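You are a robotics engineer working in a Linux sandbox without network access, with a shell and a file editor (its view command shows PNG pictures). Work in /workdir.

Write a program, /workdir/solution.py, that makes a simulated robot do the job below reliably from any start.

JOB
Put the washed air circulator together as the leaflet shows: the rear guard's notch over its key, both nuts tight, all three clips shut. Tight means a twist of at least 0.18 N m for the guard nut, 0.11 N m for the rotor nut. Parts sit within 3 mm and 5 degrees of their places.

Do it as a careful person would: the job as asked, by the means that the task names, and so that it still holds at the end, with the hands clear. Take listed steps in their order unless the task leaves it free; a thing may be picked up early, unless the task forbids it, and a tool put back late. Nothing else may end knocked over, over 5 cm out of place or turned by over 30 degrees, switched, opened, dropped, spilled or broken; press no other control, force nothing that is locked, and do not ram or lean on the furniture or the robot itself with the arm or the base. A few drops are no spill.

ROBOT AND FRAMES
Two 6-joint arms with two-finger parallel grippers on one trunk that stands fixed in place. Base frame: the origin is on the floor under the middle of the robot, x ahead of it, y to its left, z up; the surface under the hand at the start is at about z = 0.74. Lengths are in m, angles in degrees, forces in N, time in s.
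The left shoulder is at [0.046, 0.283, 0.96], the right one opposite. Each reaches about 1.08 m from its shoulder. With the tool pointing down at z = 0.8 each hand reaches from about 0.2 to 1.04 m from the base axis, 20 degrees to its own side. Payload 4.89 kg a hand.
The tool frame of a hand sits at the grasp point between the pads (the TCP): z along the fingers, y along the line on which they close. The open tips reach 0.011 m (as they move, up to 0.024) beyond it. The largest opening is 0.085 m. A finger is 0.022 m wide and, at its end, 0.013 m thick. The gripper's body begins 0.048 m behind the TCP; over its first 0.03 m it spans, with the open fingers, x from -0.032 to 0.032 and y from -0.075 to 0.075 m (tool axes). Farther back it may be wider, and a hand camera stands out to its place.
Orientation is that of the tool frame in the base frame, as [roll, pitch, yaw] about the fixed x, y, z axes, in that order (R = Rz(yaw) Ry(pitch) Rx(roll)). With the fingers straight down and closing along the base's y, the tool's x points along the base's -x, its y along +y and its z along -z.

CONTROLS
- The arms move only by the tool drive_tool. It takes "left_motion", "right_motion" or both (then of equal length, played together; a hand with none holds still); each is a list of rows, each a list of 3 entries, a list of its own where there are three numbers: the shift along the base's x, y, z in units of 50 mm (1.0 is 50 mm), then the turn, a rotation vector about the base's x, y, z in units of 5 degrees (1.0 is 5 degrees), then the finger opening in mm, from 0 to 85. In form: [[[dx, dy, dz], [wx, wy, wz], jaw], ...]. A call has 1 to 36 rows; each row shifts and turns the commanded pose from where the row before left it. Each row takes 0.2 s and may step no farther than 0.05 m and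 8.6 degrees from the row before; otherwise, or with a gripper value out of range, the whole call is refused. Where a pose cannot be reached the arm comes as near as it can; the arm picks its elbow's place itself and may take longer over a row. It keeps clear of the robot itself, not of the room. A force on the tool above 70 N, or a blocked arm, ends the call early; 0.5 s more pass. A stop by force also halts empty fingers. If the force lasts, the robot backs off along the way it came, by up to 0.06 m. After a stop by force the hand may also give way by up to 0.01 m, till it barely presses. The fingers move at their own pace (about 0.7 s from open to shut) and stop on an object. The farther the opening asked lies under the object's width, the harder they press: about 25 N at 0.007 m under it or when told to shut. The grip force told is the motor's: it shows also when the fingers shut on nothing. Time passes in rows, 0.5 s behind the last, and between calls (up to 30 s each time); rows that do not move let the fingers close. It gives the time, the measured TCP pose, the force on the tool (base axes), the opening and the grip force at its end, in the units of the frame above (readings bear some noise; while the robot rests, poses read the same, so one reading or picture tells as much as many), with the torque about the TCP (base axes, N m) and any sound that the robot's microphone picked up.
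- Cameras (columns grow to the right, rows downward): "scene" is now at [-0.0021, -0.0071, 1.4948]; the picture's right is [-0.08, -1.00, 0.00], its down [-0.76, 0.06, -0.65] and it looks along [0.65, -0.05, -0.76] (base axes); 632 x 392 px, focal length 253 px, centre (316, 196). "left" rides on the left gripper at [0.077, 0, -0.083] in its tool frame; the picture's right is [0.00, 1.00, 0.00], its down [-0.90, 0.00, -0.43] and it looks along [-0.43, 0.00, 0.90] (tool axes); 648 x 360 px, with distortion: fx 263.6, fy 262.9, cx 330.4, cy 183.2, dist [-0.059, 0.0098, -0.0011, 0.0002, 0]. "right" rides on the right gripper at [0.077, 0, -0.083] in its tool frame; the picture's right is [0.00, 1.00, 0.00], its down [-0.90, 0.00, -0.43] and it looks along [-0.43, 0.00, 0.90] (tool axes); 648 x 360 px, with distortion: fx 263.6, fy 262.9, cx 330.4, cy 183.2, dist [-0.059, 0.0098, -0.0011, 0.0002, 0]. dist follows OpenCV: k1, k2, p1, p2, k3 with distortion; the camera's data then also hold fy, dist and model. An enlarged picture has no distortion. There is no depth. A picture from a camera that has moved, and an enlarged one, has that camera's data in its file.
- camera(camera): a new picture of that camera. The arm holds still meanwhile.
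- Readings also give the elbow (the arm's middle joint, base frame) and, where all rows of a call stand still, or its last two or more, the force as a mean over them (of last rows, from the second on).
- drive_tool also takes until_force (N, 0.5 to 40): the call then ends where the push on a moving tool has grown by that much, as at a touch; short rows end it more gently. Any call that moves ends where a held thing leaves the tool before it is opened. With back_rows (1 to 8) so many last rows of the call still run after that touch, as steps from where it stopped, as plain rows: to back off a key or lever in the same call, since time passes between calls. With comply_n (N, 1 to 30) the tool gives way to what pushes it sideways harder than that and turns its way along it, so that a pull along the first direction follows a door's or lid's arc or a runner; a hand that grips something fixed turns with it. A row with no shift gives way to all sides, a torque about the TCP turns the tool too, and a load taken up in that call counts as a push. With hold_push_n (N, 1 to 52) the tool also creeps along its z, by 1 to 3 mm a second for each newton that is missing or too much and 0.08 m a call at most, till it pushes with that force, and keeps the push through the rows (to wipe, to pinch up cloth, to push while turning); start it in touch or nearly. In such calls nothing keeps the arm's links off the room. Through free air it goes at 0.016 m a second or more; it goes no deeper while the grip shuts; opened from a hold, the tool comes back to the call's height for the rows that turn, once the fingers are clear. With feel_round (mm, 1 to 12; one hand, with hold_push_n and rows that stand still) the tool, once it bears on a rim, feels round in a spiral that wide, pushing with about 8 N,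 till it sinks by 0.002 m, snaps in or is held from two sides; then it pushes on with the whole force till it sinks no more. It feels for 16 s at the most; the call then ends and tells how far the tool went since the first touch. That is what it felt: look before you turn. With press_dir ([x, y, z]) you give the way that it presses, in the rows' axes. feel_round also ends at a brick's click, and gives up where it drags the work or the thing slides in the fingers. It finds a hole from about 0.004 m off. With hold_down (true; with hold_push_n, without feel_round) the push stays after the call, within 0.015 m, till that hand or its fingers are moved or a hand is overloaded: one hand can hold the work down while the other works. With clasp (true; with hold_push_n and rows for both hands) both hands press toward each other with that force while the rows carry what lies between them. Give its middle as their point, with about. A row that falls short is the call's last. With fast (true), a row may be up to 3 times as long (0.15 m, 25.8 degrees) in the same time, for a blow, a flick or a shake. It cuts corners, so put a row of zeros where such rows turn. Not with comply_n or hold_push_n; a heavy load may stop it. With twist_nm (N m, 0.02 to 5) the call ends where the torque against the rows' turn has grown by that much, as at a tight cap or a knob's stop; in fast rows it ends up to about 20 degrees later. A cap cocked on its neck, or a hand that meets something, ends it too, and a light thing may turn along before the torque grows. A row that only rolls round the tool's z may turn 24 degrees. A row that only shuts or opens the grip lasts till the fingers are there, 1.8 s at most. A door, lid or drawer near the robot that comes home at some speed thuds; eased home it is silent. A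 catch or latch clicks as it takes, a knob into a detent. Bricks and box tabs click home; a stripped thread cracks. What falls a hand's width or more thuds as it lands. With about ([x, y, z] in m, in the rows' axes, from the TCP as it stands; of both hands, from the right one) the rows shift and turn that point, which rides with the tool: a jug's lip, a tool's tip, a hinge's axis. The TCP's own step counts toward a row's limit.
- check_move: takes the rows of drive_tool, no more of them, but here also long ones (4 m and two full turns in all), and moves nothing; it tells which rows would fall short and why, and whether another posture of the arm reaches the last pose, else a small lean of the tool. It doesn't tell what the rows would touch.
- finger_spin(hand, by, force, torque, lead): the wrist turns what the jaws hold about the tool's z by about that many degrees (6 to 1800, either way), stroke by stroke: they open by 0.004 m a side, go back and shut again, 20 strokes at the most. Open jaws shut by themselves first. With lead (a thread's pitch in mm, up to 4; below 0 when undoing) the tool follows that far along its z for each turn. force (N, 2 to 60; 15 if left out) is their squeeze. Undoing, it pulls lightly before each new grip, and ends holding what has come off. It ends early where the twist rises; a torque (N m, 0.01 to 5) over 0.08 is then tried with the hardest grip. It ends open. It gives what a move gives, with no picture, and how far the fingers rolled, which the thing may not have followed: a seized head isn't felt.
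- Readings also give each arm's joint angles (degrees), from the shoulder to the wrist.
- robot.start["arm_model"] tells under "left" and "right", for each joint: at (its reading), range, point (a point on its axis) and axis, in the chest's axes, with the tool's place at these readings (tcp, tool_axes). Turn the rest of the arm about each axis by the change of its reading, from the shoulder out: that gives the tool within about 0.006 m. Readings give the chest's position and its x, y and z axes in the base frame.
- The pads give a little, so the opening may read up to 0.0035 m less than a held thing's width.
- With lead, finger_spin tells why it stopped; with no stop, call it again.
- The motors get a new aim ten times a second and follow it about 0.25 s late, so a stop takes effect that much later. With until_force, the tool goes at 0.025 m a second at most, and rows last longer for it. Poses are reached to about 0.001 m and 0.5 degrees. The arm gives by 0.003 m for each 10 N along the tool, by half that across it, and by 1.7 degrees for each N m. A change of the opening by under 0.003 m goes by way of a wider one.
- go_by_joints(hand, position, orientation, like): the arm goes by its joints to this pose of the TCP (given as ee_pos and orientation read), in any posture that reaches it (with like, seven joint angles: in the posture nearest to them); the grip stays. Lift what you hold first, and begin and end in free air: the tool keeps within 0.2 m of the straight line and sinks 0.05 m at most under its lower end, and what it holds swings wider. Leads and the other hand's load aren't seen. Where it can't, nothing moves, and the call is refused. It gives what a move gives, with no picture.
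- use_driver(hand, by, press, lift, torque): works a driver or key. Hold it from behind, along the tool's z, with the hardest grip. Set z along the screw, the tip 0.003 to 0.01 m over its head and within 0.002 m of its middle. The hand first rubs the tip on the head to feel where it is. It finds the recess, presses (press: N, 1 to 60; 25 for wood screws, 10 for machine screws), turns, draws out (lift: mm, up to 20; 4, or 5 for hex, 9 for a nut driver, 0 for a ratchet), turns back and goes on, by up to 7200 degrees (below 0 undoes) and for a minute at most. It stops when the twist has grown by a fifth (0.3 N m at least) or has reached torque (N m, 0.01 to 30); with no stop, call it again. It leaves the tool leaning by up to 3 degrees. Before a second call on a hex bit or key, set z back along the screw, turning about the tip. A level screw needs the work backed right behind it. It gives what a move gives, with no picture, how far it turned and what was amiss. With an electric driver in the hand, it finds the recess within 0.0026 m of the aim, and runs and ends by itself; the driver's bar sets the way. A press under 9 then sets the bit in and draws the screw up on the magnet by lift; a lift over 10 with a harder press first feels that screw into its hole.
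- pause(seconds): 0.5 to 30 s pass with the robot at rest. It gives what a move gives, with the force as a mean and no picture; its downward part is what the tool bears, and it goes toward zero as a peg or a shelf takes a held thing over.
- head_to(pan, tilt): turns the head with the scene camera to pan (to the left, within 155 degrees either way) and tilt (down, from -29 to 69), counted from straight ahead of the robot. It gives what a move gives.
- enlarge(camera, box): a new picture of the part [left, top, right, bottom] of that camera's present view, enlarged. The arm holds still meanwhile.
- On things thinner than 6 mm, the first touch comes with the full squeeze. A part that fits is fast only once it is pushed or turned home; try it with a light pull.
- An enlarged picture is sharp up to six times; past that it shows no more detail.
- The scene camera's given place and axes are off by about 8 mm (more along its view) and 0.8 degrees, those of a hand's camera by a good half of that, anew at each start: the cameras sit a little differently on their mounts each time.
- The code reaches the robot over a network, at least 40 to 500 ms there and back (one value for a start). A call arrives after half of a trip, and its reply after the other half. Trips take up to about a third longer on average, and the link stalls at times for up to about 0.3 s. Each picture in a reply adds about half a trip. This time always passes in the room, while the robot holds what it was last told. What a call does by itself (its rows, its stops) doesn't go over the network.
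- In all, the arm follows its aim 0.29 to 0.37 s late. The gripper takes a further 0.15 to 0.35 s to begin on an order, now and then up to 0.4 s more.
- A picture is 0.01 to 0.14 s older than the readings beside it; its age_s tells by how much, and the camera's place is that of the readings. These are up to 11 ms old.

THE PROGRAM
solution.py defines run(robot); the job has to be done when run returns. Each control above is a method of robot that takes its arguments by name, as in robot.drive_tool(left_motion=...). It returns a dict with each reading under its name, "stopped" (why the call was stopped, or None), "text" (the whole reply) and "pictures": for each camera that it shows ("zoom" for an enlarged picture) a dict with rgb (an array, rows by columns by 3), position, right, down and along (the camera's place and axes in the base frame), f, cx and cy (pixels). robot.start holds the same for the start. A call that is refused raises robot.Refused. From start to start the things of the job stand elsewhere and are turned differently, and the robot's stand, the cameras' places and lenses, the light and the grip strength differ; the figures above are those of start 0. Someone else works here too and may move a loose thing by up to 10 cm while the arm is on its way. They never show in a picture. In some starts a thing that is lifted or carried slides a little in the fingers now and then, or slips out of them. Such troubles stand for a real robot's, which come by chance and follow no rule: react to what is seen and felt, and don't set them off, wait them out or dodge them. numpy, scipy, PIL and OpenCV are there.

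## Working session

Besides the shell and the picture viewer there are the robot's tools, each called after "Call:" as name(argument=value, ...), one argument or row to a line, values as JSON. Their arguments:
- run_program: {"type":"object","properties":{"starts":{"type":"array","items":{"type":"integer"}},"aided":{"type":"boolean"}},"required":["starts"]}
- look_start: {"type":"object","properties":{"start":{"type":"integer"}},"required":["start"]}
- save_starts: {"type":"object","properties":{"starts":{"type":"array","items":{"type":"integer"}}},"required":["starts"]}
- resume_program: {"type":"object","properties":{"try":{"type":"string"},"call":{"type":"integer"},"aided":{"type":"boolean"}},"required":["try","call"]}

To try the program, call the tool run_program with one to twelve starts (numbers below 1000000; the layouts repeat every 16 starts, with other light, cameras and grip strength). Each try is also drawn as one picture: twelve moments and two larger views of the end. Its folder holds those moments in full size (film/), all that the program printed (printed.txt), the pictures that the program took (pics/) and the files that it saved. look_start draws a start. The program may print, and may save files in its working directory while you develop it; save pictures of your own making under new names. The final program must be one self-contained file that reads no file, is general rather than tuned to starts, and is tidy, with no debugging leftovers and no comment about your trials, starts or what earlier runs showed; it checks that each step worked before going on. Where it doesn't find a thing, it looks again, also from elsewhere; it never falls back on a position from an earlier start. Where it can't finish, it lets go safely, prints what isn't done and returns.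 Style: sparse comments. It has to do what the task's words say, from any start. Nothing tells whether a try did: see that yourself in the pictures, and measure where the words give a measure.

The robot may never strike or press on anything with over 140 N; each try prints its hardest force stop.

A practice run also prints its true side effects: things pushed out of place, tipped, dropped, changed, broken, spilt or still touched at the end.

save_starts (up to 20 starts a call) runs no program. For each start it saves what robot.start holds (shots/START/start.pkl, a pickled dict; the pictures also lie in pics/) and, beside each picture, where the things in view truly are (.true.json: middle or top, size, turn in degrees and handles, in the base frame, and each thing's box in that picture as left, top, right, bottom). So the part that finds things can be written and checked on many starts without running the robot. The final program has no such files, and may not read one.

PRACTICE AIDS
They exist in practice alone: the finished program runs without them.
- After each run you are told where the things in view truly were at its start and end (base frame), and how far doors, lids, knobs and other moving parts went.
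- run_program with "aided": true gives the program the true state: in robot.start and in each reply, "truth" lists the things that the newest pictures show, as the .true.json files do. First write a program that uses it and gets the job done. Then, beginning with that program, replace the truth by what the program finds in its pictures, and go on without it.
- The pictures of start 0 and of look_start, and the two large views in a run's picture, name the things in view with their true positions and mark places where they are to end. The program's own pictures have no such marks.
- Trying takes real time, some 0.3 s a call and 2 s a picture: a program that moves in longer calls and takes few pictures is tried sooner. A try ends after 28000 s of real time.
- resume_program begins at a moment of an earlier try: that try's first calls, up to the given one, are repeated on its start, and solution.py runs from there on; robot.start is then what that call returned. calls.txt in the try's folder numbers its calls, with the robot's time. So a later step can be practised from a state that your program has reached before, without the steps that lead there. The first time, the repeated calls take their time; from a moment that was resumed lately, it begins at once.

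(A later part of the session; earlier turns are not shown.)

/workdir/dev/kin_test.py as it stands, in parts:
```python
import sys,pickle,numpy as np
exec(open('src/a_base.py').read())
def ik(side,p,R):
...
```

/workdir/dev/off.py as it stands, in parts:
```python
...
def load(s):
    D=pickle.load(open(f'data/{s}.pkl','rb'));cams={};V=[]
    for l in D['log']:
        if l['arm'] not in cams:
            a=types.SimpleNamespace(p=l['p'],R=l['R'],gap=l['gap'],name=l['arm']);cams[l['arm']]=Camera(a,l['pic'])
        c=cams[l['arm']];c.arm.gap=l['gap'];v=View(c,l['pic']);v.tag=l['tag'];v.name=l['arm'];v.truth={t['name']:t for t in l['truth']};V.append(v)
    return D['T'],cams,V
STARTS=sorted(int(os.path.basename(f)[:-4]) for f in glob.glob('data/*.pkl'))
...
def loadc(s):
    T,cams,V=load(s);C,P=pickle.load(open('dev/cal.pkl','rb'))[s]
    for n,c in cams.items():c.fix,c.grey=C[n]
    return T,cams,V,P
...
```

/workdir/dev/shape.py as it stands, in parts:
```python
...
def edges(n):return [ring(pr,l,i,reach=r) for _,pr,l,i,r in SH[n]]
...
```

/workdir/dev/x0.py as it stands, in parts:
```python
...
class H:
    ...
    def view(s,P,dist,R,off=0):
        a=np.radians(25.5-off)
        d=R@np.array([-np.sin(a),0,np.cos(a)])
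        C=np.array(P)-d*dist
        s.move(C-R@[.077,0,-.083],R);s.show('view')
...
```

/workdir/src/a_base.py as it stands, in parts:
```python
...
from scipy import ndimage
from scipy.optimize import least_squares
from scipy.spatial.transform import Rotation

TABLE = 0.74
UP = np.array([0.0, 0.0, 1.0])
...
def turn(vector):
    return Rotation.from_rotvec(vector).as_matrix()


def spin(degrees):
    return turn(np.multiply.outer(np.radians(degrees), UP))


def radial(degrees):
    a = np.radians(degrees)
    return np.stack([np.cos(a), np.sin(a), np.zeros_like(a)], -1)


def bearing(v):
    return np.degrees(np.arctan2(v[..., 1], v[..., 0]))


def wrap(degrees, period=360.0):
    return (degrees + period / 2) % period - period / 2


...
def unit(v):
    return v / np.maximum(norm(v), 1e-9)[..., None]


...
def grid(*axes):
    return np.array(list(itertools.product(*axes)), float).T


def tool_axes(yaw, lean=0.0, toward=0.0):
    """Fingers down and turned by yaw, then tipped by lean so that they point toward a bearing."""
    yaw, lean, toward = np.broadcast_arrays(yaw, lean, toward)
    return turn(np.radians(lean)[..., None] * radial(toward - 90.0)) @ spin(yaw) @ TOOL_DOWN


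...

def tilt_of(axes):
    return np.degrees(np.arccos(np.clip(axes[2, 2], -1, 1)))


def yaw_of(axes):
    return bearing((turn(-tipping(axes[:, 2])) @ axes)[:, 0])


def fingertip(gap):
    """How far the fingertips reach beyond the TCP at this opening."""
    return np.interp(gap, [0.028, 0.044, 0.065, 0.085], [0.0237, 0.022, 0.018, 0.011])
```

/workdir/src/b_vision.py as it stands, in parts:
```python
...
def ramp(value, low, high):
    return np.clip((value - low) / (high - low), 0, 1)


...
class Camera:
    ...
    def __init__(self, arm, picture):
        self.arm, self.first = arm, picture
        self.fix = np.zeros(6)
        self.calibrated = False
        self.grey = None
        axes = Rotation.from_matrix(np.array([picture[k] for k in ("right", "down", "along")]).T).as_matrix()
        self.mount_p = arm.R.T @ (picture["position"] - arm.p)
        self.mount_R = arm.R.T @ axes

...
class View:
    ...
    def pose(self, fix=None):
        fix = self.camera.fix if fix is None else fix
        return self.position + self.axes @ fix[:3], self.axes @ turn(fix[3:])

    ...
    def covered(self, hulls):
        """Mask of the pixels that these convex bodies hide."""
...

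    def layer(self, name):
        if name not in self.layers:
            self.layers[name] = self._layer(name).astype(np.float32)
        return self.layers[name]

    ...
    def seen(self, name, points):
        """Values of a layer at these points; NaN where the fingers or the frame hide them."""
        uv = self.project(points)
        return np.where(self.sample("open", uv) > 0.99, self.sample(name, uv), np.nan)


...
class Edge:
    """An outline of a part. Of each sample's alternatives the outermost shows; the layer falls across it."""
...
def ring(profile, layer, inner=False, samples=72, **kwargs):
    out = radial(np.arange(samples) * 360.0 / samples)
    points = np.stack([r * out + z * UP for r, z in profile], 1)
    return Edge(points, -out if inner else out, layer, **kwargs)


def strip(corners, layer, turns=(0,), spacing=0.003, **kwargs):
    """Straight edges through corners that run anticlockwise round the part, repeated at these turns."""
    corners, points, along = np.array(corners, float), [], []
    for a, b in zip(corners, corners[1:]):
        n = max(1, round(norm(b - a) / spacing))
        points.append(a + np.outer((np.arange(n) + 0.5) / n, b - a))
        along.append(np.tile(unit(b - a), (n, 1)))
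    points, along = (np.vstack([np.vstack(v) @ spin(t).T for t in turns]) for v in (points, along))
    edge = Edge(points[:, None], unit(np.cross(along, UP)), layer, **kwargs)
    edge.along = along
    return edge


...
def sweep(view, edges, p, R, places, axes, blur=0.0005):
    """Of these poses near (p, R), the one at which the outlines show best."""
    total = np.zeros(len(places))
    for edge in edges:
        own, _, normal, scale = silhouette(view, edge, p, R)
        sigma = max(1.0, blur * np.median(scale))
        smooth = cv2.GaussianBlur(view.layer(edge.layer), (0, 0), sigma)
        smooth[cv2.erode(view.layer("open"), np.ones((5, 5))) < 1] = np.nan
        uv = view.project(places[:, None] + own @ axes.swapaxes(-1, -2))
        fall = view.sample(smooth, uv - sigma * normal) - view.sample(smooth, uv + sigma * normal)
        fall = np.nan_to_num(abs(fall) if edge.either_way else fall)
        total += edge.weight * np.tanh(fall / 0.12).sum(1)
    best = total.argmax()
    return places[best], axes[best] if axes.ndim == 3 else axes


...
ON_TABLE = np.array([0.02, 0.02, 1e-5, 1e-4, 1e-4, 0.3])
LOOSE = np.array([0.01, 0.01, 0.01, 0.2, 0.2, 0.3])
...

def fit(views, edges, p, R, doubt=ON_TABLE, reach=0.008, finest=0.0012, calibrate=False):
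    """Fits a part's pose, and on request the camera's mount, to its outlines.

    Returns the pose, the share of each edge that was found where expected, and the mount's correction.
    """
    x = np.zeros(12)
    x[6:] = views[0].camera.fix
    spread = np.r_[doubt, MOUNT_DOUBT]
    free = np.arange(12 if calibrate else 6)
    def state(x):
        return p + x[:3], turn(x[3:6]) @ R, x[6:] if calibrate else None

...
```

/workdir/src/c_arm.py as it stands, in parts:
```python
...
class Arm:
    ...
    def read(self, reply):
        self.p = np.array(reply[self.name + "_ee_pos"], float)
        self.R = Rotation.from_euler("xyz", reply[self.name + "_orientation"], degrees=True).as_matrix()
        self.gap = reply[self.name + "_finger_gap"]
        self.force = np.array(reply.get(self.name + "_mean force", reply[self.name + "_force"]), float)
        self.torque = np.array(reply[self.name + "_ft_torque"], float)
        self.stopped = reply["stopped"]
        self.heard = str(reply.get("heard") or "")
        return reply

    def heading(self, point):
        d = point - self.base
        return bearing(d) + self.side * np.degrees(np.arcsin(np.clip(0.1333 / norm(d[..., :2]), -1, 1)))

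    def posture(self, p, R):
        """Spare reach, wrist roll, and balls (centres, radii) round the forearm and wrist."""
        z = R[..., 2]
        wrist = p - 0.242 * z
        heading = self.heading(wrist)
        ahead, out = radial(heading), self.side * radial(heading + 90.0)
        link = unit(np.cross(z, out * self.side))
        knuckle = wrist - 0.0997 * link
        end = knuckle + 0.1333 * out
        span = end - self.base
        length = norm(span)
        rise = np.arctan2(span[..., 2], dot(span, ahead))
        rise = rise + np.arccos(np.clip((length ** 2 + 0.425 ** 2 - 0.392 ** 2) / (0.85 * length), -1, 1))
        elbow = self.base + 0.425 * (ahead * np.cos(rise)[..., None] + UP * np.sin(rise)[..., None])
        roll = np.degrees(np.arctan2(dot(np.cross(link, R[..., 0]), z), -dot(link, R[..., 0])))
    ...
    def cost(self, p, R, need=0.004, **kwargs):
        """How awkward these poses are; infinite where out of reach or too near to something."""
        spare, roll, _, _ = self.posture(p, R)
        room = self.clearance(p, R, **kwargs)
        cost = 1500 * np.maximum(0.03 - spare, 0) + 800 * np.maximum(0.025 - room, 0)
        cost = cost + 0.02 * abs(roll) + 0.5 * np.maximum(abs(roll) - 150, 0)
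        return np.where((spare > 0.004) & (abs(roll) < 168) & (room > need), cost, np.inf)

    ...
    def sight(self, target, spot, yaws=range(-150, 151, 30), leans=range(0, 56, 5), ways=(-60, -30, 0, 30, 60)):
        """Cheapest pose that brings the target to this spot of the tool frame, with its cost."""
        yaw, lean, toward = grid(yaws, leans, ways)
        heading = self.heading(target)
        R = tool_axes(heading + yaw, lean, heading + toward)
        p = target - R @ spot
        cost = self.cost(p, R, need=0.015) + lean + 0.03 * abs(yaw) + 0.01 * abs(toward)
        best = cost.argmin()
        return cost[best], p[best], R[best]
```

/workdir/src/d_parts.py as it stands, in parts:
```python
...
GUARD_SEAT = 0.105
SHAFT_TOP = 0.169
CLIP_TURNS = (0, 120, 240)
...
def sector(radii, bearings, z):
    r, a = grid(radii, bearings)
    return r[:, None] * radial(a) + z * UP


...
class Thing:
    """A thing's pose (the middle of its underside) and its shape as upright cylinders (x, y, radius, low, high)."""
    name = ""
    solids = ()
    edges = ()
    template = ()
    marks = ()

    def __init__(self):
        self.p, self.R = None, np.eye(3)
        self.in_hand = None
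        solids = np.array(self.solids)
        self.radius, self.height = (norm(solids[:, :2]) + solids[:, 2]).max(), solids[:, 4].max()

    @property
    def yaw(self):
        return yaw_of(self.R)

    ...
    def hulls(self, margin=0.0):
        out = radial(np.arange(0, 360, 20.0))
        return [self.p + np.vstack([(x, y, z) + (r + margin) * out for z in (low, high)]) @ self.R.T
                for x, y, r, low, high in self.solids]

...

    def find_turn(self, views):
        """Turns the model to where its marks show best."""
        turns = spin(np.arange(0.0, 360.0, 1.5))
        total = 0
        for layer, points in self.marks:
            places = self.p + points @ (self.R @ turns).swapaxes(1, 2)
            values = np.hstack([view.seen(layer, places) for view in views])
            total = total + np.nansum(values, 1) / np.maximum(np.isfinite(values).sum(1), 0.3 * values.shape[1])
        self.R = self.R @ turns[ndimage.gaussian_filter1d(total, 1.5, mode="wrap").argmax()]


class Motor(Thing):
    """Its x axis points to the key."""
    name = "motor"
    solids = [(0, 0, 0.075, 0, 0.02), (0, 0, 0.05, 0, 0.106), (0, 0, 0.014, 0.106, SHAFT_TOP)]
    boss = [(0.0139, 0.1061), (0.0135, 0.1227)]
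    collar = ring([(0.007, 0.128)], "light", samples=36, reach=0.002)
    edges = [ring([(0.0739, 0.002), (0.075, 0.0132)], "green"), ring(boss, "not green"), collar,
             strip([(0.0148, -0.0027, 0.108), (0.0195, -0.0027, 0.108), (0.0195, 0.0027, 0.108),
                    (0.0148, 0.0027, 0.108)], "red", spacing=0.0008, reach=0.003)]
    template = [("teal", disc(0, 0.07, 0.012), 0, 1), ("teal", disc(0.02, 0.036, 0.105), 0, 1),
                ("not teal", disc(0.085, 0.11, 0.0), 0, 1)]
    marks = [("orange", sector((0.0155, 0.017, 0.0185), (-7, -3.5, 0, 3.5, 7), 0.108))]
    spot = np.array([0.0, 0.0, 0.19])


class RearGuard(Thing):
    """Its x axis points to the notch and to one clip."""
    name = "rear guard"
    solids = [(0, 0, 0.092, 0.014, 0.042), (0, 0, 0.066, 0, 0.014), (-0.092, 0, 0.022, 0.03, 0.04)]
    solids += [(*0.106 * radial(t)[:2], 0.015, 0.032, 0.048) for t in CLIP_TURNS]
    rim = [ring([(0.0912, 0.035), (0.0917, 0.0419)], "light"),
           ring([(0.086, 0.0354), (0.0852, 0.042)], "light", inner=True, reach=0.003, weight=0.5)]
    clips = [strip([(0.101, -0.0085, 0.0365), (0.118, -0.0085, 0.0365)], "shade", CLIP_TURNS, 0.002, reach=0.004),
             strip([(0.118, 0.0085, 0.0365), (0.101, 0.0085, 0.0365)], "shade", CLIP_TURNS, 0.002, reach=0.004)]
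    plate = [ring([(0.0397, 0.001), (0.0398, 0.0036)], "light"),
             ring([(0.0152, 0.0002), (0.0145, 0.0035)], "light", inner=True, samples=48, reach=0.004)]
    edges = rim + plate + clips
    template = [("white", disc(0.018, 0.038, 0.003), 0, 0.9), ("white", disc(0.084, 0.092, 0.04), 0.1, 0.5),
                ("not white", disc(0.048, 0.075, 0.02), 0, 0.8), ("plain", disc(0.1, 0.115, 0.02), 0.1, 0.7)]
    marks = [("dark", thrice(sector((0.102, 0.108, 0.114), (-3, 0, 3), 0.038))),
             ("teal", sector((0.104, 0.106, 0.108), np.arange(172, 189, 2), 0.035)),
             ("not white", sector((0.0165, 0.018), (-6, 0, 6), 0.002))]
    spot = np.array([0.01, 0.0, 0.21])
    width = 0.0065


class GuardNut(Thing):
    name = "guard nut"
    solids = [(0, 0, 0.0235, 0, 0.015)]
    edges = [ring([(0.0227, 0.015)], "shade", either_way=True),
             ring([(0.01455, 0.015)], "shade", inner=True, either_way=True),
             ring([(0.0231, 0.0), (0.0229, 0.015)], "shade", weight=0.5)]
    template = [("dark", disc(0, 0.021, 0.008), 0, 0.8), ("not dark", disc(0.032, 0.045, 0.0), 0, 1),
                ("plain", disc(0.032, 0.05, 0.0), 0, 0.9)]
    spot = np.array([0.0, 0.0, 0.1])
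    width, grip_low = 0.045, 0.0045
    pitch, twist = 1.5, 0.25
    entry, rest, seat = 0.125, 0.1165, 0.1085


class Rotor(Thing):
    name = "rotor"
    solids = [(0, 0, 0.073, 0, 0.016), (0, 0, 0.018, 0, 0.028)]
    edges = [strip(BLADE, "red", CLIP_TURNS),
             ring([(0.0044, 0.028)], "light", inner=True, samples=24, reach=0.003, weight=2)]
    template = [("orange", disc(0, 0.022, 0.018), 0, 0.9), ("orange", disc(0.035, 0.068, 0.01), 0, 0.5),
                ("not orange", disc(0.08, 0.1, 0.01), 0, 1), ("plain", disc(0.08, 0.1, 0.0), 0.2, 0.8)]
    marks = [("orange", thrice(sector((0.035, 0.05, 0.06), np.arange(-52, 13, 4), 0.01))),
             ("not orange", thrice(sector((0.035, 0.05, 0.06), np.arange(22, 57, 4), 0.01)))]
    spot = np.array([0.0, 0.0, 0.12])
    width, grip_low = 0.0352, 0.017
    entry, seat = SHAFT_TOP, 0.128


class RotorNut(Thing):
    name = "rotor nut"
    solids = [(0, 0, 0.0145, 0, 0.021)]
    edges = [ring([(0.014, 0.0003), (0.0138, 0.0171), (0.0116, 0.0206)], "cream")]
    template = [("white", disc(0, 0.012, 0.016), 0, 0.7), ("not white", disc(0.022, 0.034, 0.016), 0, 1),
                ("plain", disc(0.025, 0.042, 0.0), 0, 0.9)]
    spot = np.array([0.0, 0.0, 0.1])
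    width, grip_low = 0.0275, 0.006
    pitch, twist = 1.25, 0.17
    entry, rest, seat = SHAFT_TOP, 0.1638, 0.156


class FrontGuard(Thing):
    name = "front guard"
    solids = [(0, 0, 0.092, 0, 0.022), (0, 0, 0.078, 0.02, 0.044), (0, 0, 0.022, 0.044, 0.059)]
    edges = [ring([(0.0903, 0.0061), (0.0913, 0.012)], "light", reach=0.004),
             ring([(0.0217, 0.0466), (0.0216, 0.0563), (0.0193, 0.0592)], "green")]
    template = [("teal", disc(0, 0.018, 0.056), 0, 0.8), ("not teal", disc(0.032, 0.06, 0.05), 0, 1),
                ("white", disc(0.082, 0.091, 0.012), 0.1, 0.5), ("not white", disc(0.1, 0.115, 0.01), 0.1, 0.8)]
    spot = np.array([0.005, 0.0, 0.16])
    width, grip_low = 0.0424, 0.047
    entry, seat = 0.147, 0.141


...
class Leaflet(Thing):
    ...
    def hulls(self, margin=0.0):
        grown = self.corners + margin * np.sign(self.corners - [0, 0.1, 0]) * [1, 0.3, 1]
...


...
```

View /workdir/pics/m.png

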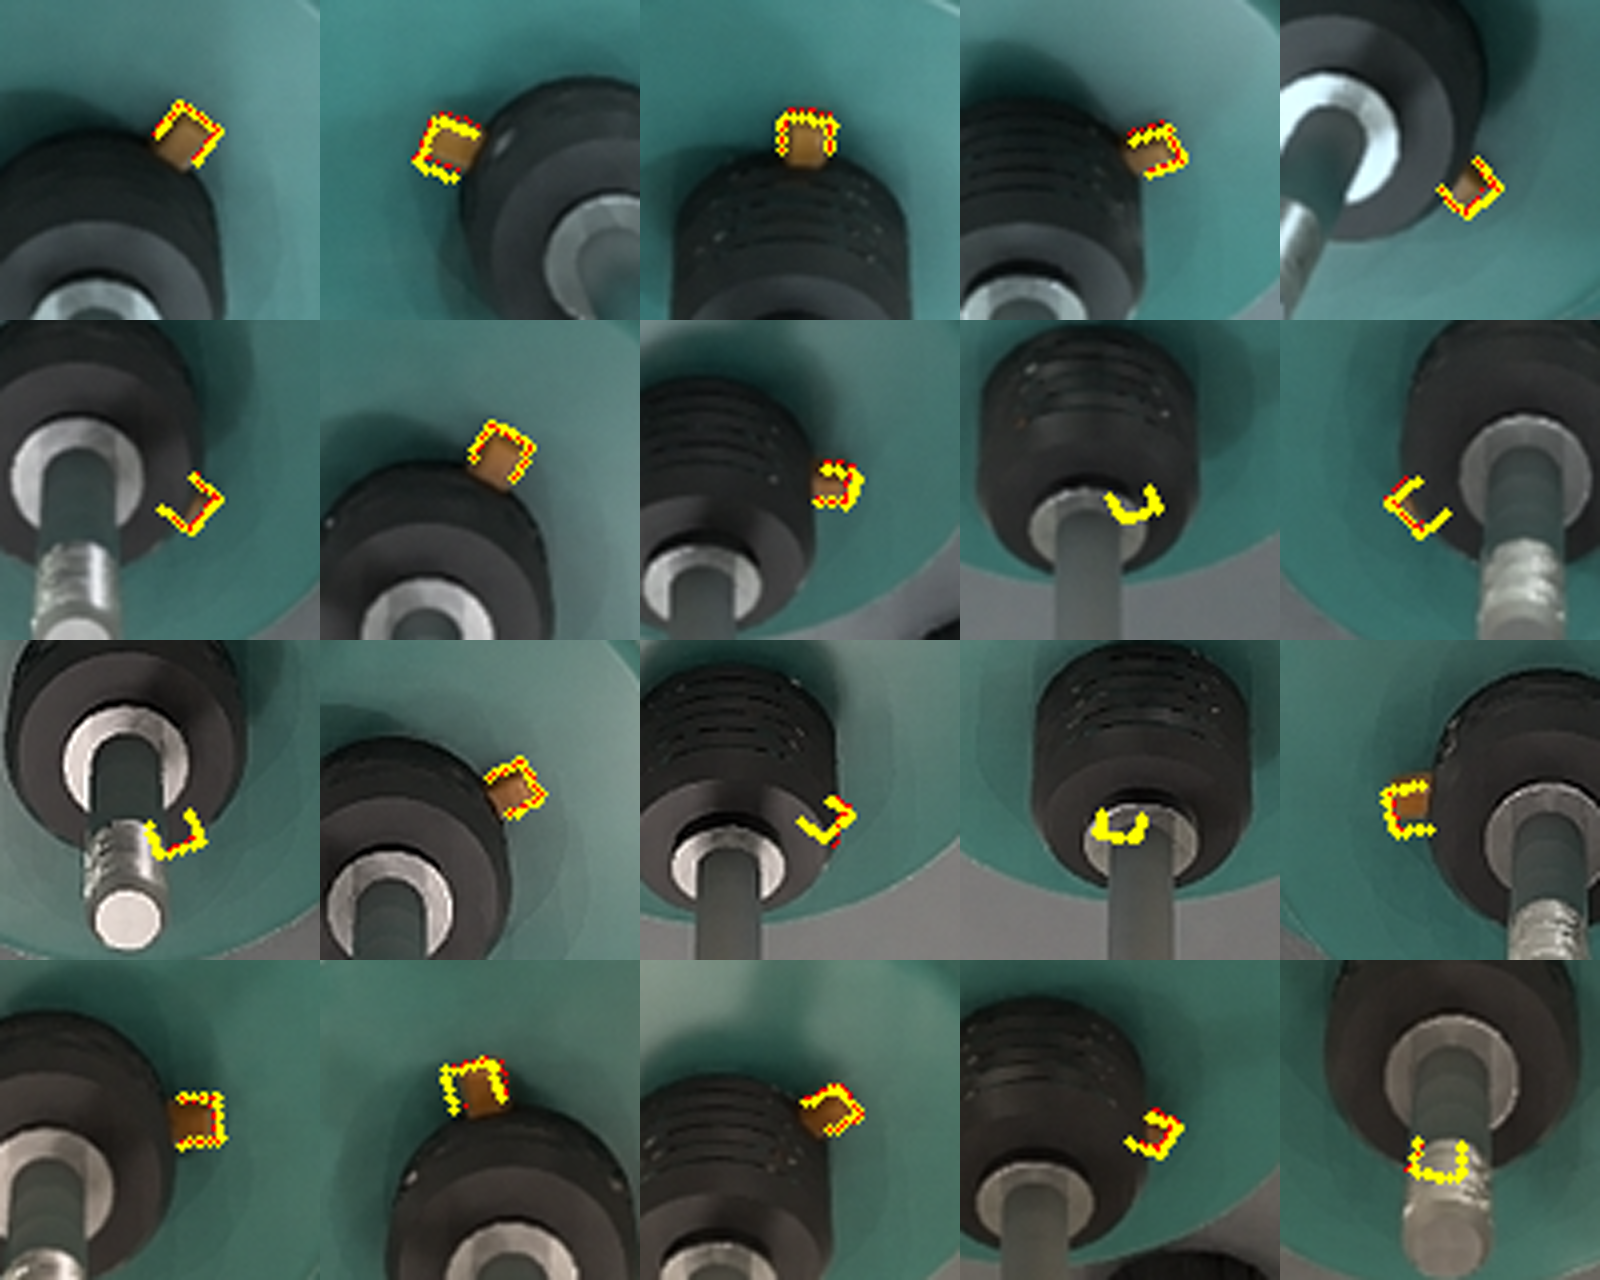

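```bash
cd /workdir && cat > dev/t9.py <<'E'
exec(open('dev/off.py').read())
D=[]
for s in STARTS:
    T,cams,V,PP=loadc(s);t=T['circulator motor'];ty=t['yaw']-90
    for n in cams:
        vs=[v for v in V if v.tag=='motor' and v.name==n]
        P=Motor();p=fit(vs,P.edges[:3],np.array([*t['centre'][:2],TABLE]),P.R,reach=.004)[0]
        for v in vs:
            d=unit(v.pose()[0]-p-UP*.107);a=wrap(bearing(d)-ty)
            if abs(a)<115:
                # centroid of orange on plane z=.107
                X,Y=np.meshgrid(np.arange(.011,.024,.0001),np.arange(-.007,.007,.0001))
                w=v.seen('red',p+np.dstack([X,Y,0*X+.107])@spin(ty).T);w=np.nan_to_num(ramp(w,0,.35))
                if w.sum()<500:continue
                dl=d@spin(ty);yy=w.sum(1);mid=w[:,55:70].mean(1)
                D.append((dl[1]/dl[2],dl[0]/dl[2],(mid*Y[:,0]).sum()/mid.sum(),mid.sum()*.0001,.024-(1-w[60:80,55:].mean(0)).sum()*.0001))
D=np.array(D);print(len(D))
k=np.polyfit(D[:,0],D[:,2],1);print('lateral slope',k,'res deg',np.degrees(np.std(D[:,2]-np.polyval(k,D[:,0]))/.0172))
print('width',np.polyfit(abs(D[:,0]),D[:,3],1));print('end',np.polyfit(D[:,1],D[:,4],1))
E
python3 dev/t9.py
```

```text
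96
lateral slope [0.0005 0.    ] res deg 0.9135445801062808
width [0.0017 0.0053]
end [0.0011 0.0193]
```

```bash
cd /workdir && python3 - <<'E'
import re
def sub(f,a,b,n=1):
    s=open(f).read();assert a in s,(f,a);open(f,'w').write(s.replace(a,b,n))
f='src/b_vision.py'
sub(f,'''def strip(corners, layer, turns=(0,), spacing=0.003, **kwargs):''','''def strip(corners, layer, turns=(0,), spacing=0.003, thick=0.0, **kwargs):''')
sub(f,'''    edge = Edge(points[:, None], unit(np.cross(along, UP)), layer, **kwargs)''','''    edge = Edge(np.stack([points, points + thick * UP], 1), unit(np.cross(along, UP)), layer, **kwargs)''')
sub(f,'''def fit(views, edges, p, R, doubt=ON_TABLE, reach=0.008, finest=0.0012, calibrate=False):''','''def fit(views, edges, p, R, doubt=ON_TABLE, reach=0.008, finest=0.0012, frame=np.eye(3), calibrate=False):''')
sub(f,'''        return p + x[:3], turn(x[3:6]) @ R, x[6:] if calibrate else None''','''        return p + frame @ x[:3], turn(frame @ x[3:6]) @ R, x[6:] if calibrate else None''')
sub(f,'''    return places[best], axes[best] if axes.ndim == 3 else axes''','''    return places[best], axes[best]''')
sub(f,'''    def layer(self, name):
        if name not in self.layers:''','''    def hide(self, hulls):
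        self.layers["open"] = self.layer("open") * (1 - self.covered(hulls))
        return self

    def layer(self, name):
        if name not in self.layers:''')
sub(f,'''        self.calibrated = False
''','')

f='src/c_arm.py'
sub(f,'''        self.heard = str(reply.get("heard") or "")
        return reply
''','''        self.heard = str(reply.get("heard") or "")
        if self.load:
            p, R = self.load.in_hand
            self.load.p, self.load.R = self.p + self.R @ p, self.R @ R
        return reply

    def take(self, part):
        """From here on the part's pose follows the hand."""
        self.load = part
        part.in_hand = self.R.T @ (part.p - self.p), self.R.T @ part.R

    def leave(self):
        self.load.in_hand = None
        self.load = None

    def holding(self, p, R):
        """The tool's pose that gives the load this pose."""
        own_p, own_R = self.load.in_hand
        axes = R @ own_R.T
        return p - axes @ own_p, axes
''')
sub(f,'''        cost = self.cost(p, R, need=0.015) + lean + 0.03 * abs(yaw) + 0.01 * abs(toward)
''','''        cost = self.cost(p, R, need=0.015) + lean + 0.01 * abs(toward) + 0.04 * angle_between(R, self.R)
''')
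f='src/a_base.py'
sub(f,'''def tilt_of(axes):''','''def angle_between(a, b):
    return np.degrees(np.arccos(np.clip(((a * b).sum((-1, -2)) - 1) / 2, -1, 1)))


def tilt_of(axes):''')
sub(f,'''from scipy.optimize import least_squares
''','')

f='src/d_parts.py'
s=open(f).read()
a=s.index('    def find_turn(self, views):');b=s.index('class Motor(Thing):')
s=s[:a]+'''    def outline(self, margin=0.008):
        return np.vstack(self.hulls(margin) + [h + margin * UP for h in self.hulls()])

    def find_turn(self, views, swing=180.0):
        """Turns the model, by swing at most, to where its marks show best."""
        if not self.marks:
            return
        turns = spin(np.arange(-swing, swing + 0.1, 1.5))
        total = 0
        for layer, points in self.marks:
            places = self.p + points @ (self.R @ turns).swapaxes(1, 2)
            values = np.hstack([view.seen(layer, places) for view in views])
            total = total + np.nansum(values, 1) / np.maximum(np.isfinite(values).sum(1), 0.3 * values.shape[1])
        self.R = self.R @ turns[ndimage.gaussian_filter1d(total, 1.5).argmax()]

    def gauge(self, view, play, doubt, frame=np.eye(3), pivot=None, swing=15.0):
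        """Refines the pose from a close view; False, with the pose unchanged, if the thing isn't there.

        play gives how far the thing may have shifted along the frame's axes and turned about them at the pivot.
        """
        p, R = self.p, self.R
        pivot = p if pivot is None else pivot
        steps = [0.001] * 3 + [0.0015 / self.radius] * 3
        moves = grid(*[step * np.arange(-round(x / step), round(x / step) + 1) for x, step in zip(play, steps)]).T
        turns = turn(moves[:, 3:] @ frame.T)
        swept = sweep(view, self.edges, p, R, pivot + moves[:, :3] @ frame.T + turns @ (p - pivot), turns @ R)
        for (self.p, self.R), reach in ((swept, 0.004), ((p, R), 0.016)):
            self.find_turn([view], swing)
            self.p, self.R, shares, _ = fit([view], self.edges, self.p, self.R, doubt, reach, frame=frame)
            if shares[:len(self.proof)] @ self.proof >= 1:
                return True
        self.p, self.R = p, R
        return False


class Part(Thing):
    """A thing to be mounted. Heights are those of its underside above the table."""
    width = grip_low = entry = rest = seat = 0.0
    turns = np.arange(0.0, 360.0, 15.0)
    hold_play = (0.006, 0, 0.01, 0, 0.25, 0)
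    hold_doubt = np.array([0.005, 0.001, 0.005, 0.01, 0.05, 0.05])

    @property
    def jaw(self):
        return 1000 * self.width + 18

    def grips(self):
        """Tool poses in the part's frame, and how much each is disliked."""
        lean, yaw = grid(range(0, 51, 5), (0, 180))
        R = tool_axes(yaw, lean, 0.0)
        shift, angle = np.minimum(0.0004 * lean, 0.006), np.radians(lean)
        tip = np.c_[shift * np.cos(angle), 0 * lean, self.grip_low + 0.011 * np.sin(angle)]
        return tip - fingertip(self.width) * R[..., 2], R, lean


'''+s[b:]
open(f,'w').write(s)
sub(f,'''    marks = ()

    def __init__''','''    marks = ()
    proof = ()

    def __init__''')
sub(f,'''    collar = ring([(0.007, 0.128)], "light", samples=36, reach=0.002)
    edges = [ring([(0.0739, 0.002), (0.075, 0.0132)], "green"), ring(boss, "not green"), collar,
             strip([(0.0148, -0.0027, 0.108), (0.0195, -0.0027, 0.108), (0.0195, 0.0027, 0.108),
                    (0.0148, 0.0027, 0.108)], "red", spacing=0.0008, reach=0.003)]
''','''    edges = [ring([(0.0739, 0.002), (0.075, 0.0132)], "green"), ring(boss, "not green"),
             ring([(0.007, 0.128)], "light", samples=36, reach=0.002)]
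    proof = (1.0, 1.0)
    key = strip([(0.0148, -0.0026, 0.1055), (0.019, -0.0026, 0.1055), (0.019, 0.0026, 0.1055),
                 (0.0148, 0.0026, 0.1055)], "red", spacing=0.0008, thick=0.002, reach=0.003)
''')
sub(f,'''    marks = [("orange", sector((0.0155, 0.017, 0.0185), (-7, -3.5, 0, 3.5, 7), 0.108))]
    spot = np.array([0.0, 0.0, 0.19])
''','''    spot = np.array([0.0, 0.0, 0.16])

    def find_key(self, views):
        turns = spin(np.arange(0.0, 360.0, 1.5))
        places = self.p + sector((0.0155, 0.017, 0.0185), (-7, -3.5, 0, 3.5, 7), 0.1065) @ turns.swapaxes(1, 2)
        R = turns[sum(np.nansum(view.seen("orange", places), 1) for view in views).argmax()]
        facing = [v for v in views if abs(wrap(bearing(v.position - self.p) - yaw_of(R))) < 115]
        if not facing:
            return False
        _, self.R, shares, _ = fit(facing, [self.key], self.p, R, ON_TABLE * [0.005, 0.005, 1, 1, 1, 1], 0.003)
        return shares[0] > 0.4
''')
for c in ('RearGuard','GuardNut','Rotor','RotorNut','FrontGuard'):sub(f,f'class {c}(Thing):',f'class {c}(Part):')
sub(f,'''    clips = [strip([(0.101, -0.0085, 0.0365), (0.118, -0.0085, 0.0365)], "shade", CLIP_TURNS, 0.002, reach=0.004),
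             strip([(0.118, 0.0085, 0.0365), (0.101, 0.0085, 0.0365)], "shade", CLIP_TURNS, 0.002, reach=0.004)]
''','''    clips = [strip([(a, y, 0.034), (b, y, 0.034)], "shade", CLIP_TURNS, 0.002, 0.004, reach=0.004)
             for a, b, y in ((0.102, 0.116, -0.008), (0.116, 0.102, 0.008))]
''')
sub(f,'''    width = 0.0065
''','''    proof = (1.3, 0.2)
    width, entry, rest, seat = 0.0065, 0.125, GUARD_SEAT, GUARD_SEAT
    turns = np.zeros(1)
    hold_play = (0, 0, 0.004, 0.3, 0.12, 0)
    hold_doubt = LOOSE

    def grips(self):
        """The rim is pinched between the clips and the handle, with the fingers along the basket's wall."""
        at, flip = grid([a for a in range(0, 360, 6) if abs(wrap(a, 120)) >= 24 and abs(a - 180) >= 30], (90, -90))
        R = tool_axes(at + flip, 18.0, at + 180)
        return 0.088 * radial(at) + 0.0385 * UP - 0.006 * R[..., 2], R, 0.2 * (60 - abs(wrap(at, 120)))
''')
sub(f,'''    width, grip_low = 0.045, 0.0045
    pitch, twist = 1.5, 0.25
''','''    proof = (0.7, 1.0)
    width, grip_low = 0.045, 0.0045
    pitch, twist = 1.5, 0.23
''')
sub(f,'''    width, grip_low = 0.0352, 0.017
    entry, seat = SHAFT_TOP, 0.128
''','''    proof = (1.8,)
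    width, grip_low = 0.0352, 0.017
    entry, rest, seat = SHAFT_TOP, 0.128, 0.128
''')
sub(f,'''    width, grip_low = 0.0275, 0.006
''','''    proof = (1.5,)
    width, grip_low = 0.0275, 0.006
''')
sub(f,'''    width, grip_low = 0.0424, 0.047
    entry, seat = 0.147, 0.141
''','''    proof = (1.0, 1.0)
    width, grip_low = 0.0424, 0.047
    entry, rest, seat = 0.147, 0.1413, 0.1413
''')
E
cat > dev/t10.py <<'E'
exec(open('dev/off.py').read())
for s in STARTS:
    T,cams,V,PP=loadc(s);t=T['circulator motor'];ty=t['yaw']-90;out=[]
    for n in cams:
        vs=[v for v in V if v.tag=='motor' and v.name==n]
        P=Motor();P.p=np.array([*t['centre'][:2],TABLE])
        P.p=fit(vs,P.edges[:3],P.p,P.R,reach=.004)[0]
        ok=P.find_key(vs)
        out.append(f'{n[0]} {ok} {wrap(P.yaw-ty):.1f}')
    t=T['rear wire guard'];ty=t['yaw']-90;P=RearGuard();P.p=np.array([*t['centre'][:2],TABLE])+.0095*radial(ty);P.R=spin(ty)
    v=[v for v in V if v.tag=='rear wire guard'][0];ok=P.gauge(v,(.015,.015,0,0,0,0),ON_TABLE)
    print(s,*out,ok,round(wrap(P.yaw-ty),1),fit([v],P.edges,P.p,P.R,reach=.002)[2],sep=' | ')
E
python3 dev/t10.py
```

```text
0 | l True 0.7 | r True 0.2 | True | 0.1 | [1.     0.5833 1.     0.9375 0.9524 0.381 ]
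1 | l True 1.2 | r True -0.3 | True | 1.0 | [1.     0.9028 1.     0.9375 0.8333 0.2941]
18 | l True 0.6 | r True 0.9 | True | 0.4 | [1.     0.9028 1.     0.9375 0.8095 0.8571]
19 | l True 0.0 | r True -0.1 | True | 0.5 | [1.     0.875  1.     0.9167 0.9524 0.7143]
20 | l True -0.2 | r True -0.4 | True | -0.2 | [1.     0.9167 1.     0.9375 0.9048 0.4762]
21 | l True -0.1 | r True 0.3 | True | 0.1 | [1.     0.6389 1.     0.9375 0.9524 0.5238]
22 | l True -0.6 | r True 0.6 | True | -0.6 | [1.     0.4444 1.     0.9375 0.9048 0.6667]
23 | l True 0.9 | r True -0.7 | True | 0.2 | [1.     0.8472 1.     0.9375 0.4286 0.8095]
24 | l True 0.9 | r True 0.4 | True | -0.3 | [1.     0.8611 1.     0.9375 0.9048 0.0952]
25 | l True 0.2 | r True 0.3 | True | 0.1 | [1.     0.8472 1.     0.9375 0.9048 0.2381]
26 | l True -0.3 | r True -1.6 | True | 0.2 | [1.     0.6528 1.     0.9375 0.6667 0.9048]
27 | l True 0.6 | r True -0.8 | True | 0.7 | [0.9861 0.9028 1.     0.9375 0.9048 0.0952]
28 | l True -0.2 | r True 1.2 | True | 0.1 | [1.     0.9583 1.     0.9375 0.9048 0.381 ]
29 | l True -0.4 | r True -0.3 | True | 0.2 | [1.     0.5694 1.     0.9375 0.9524 0.381 ]
```

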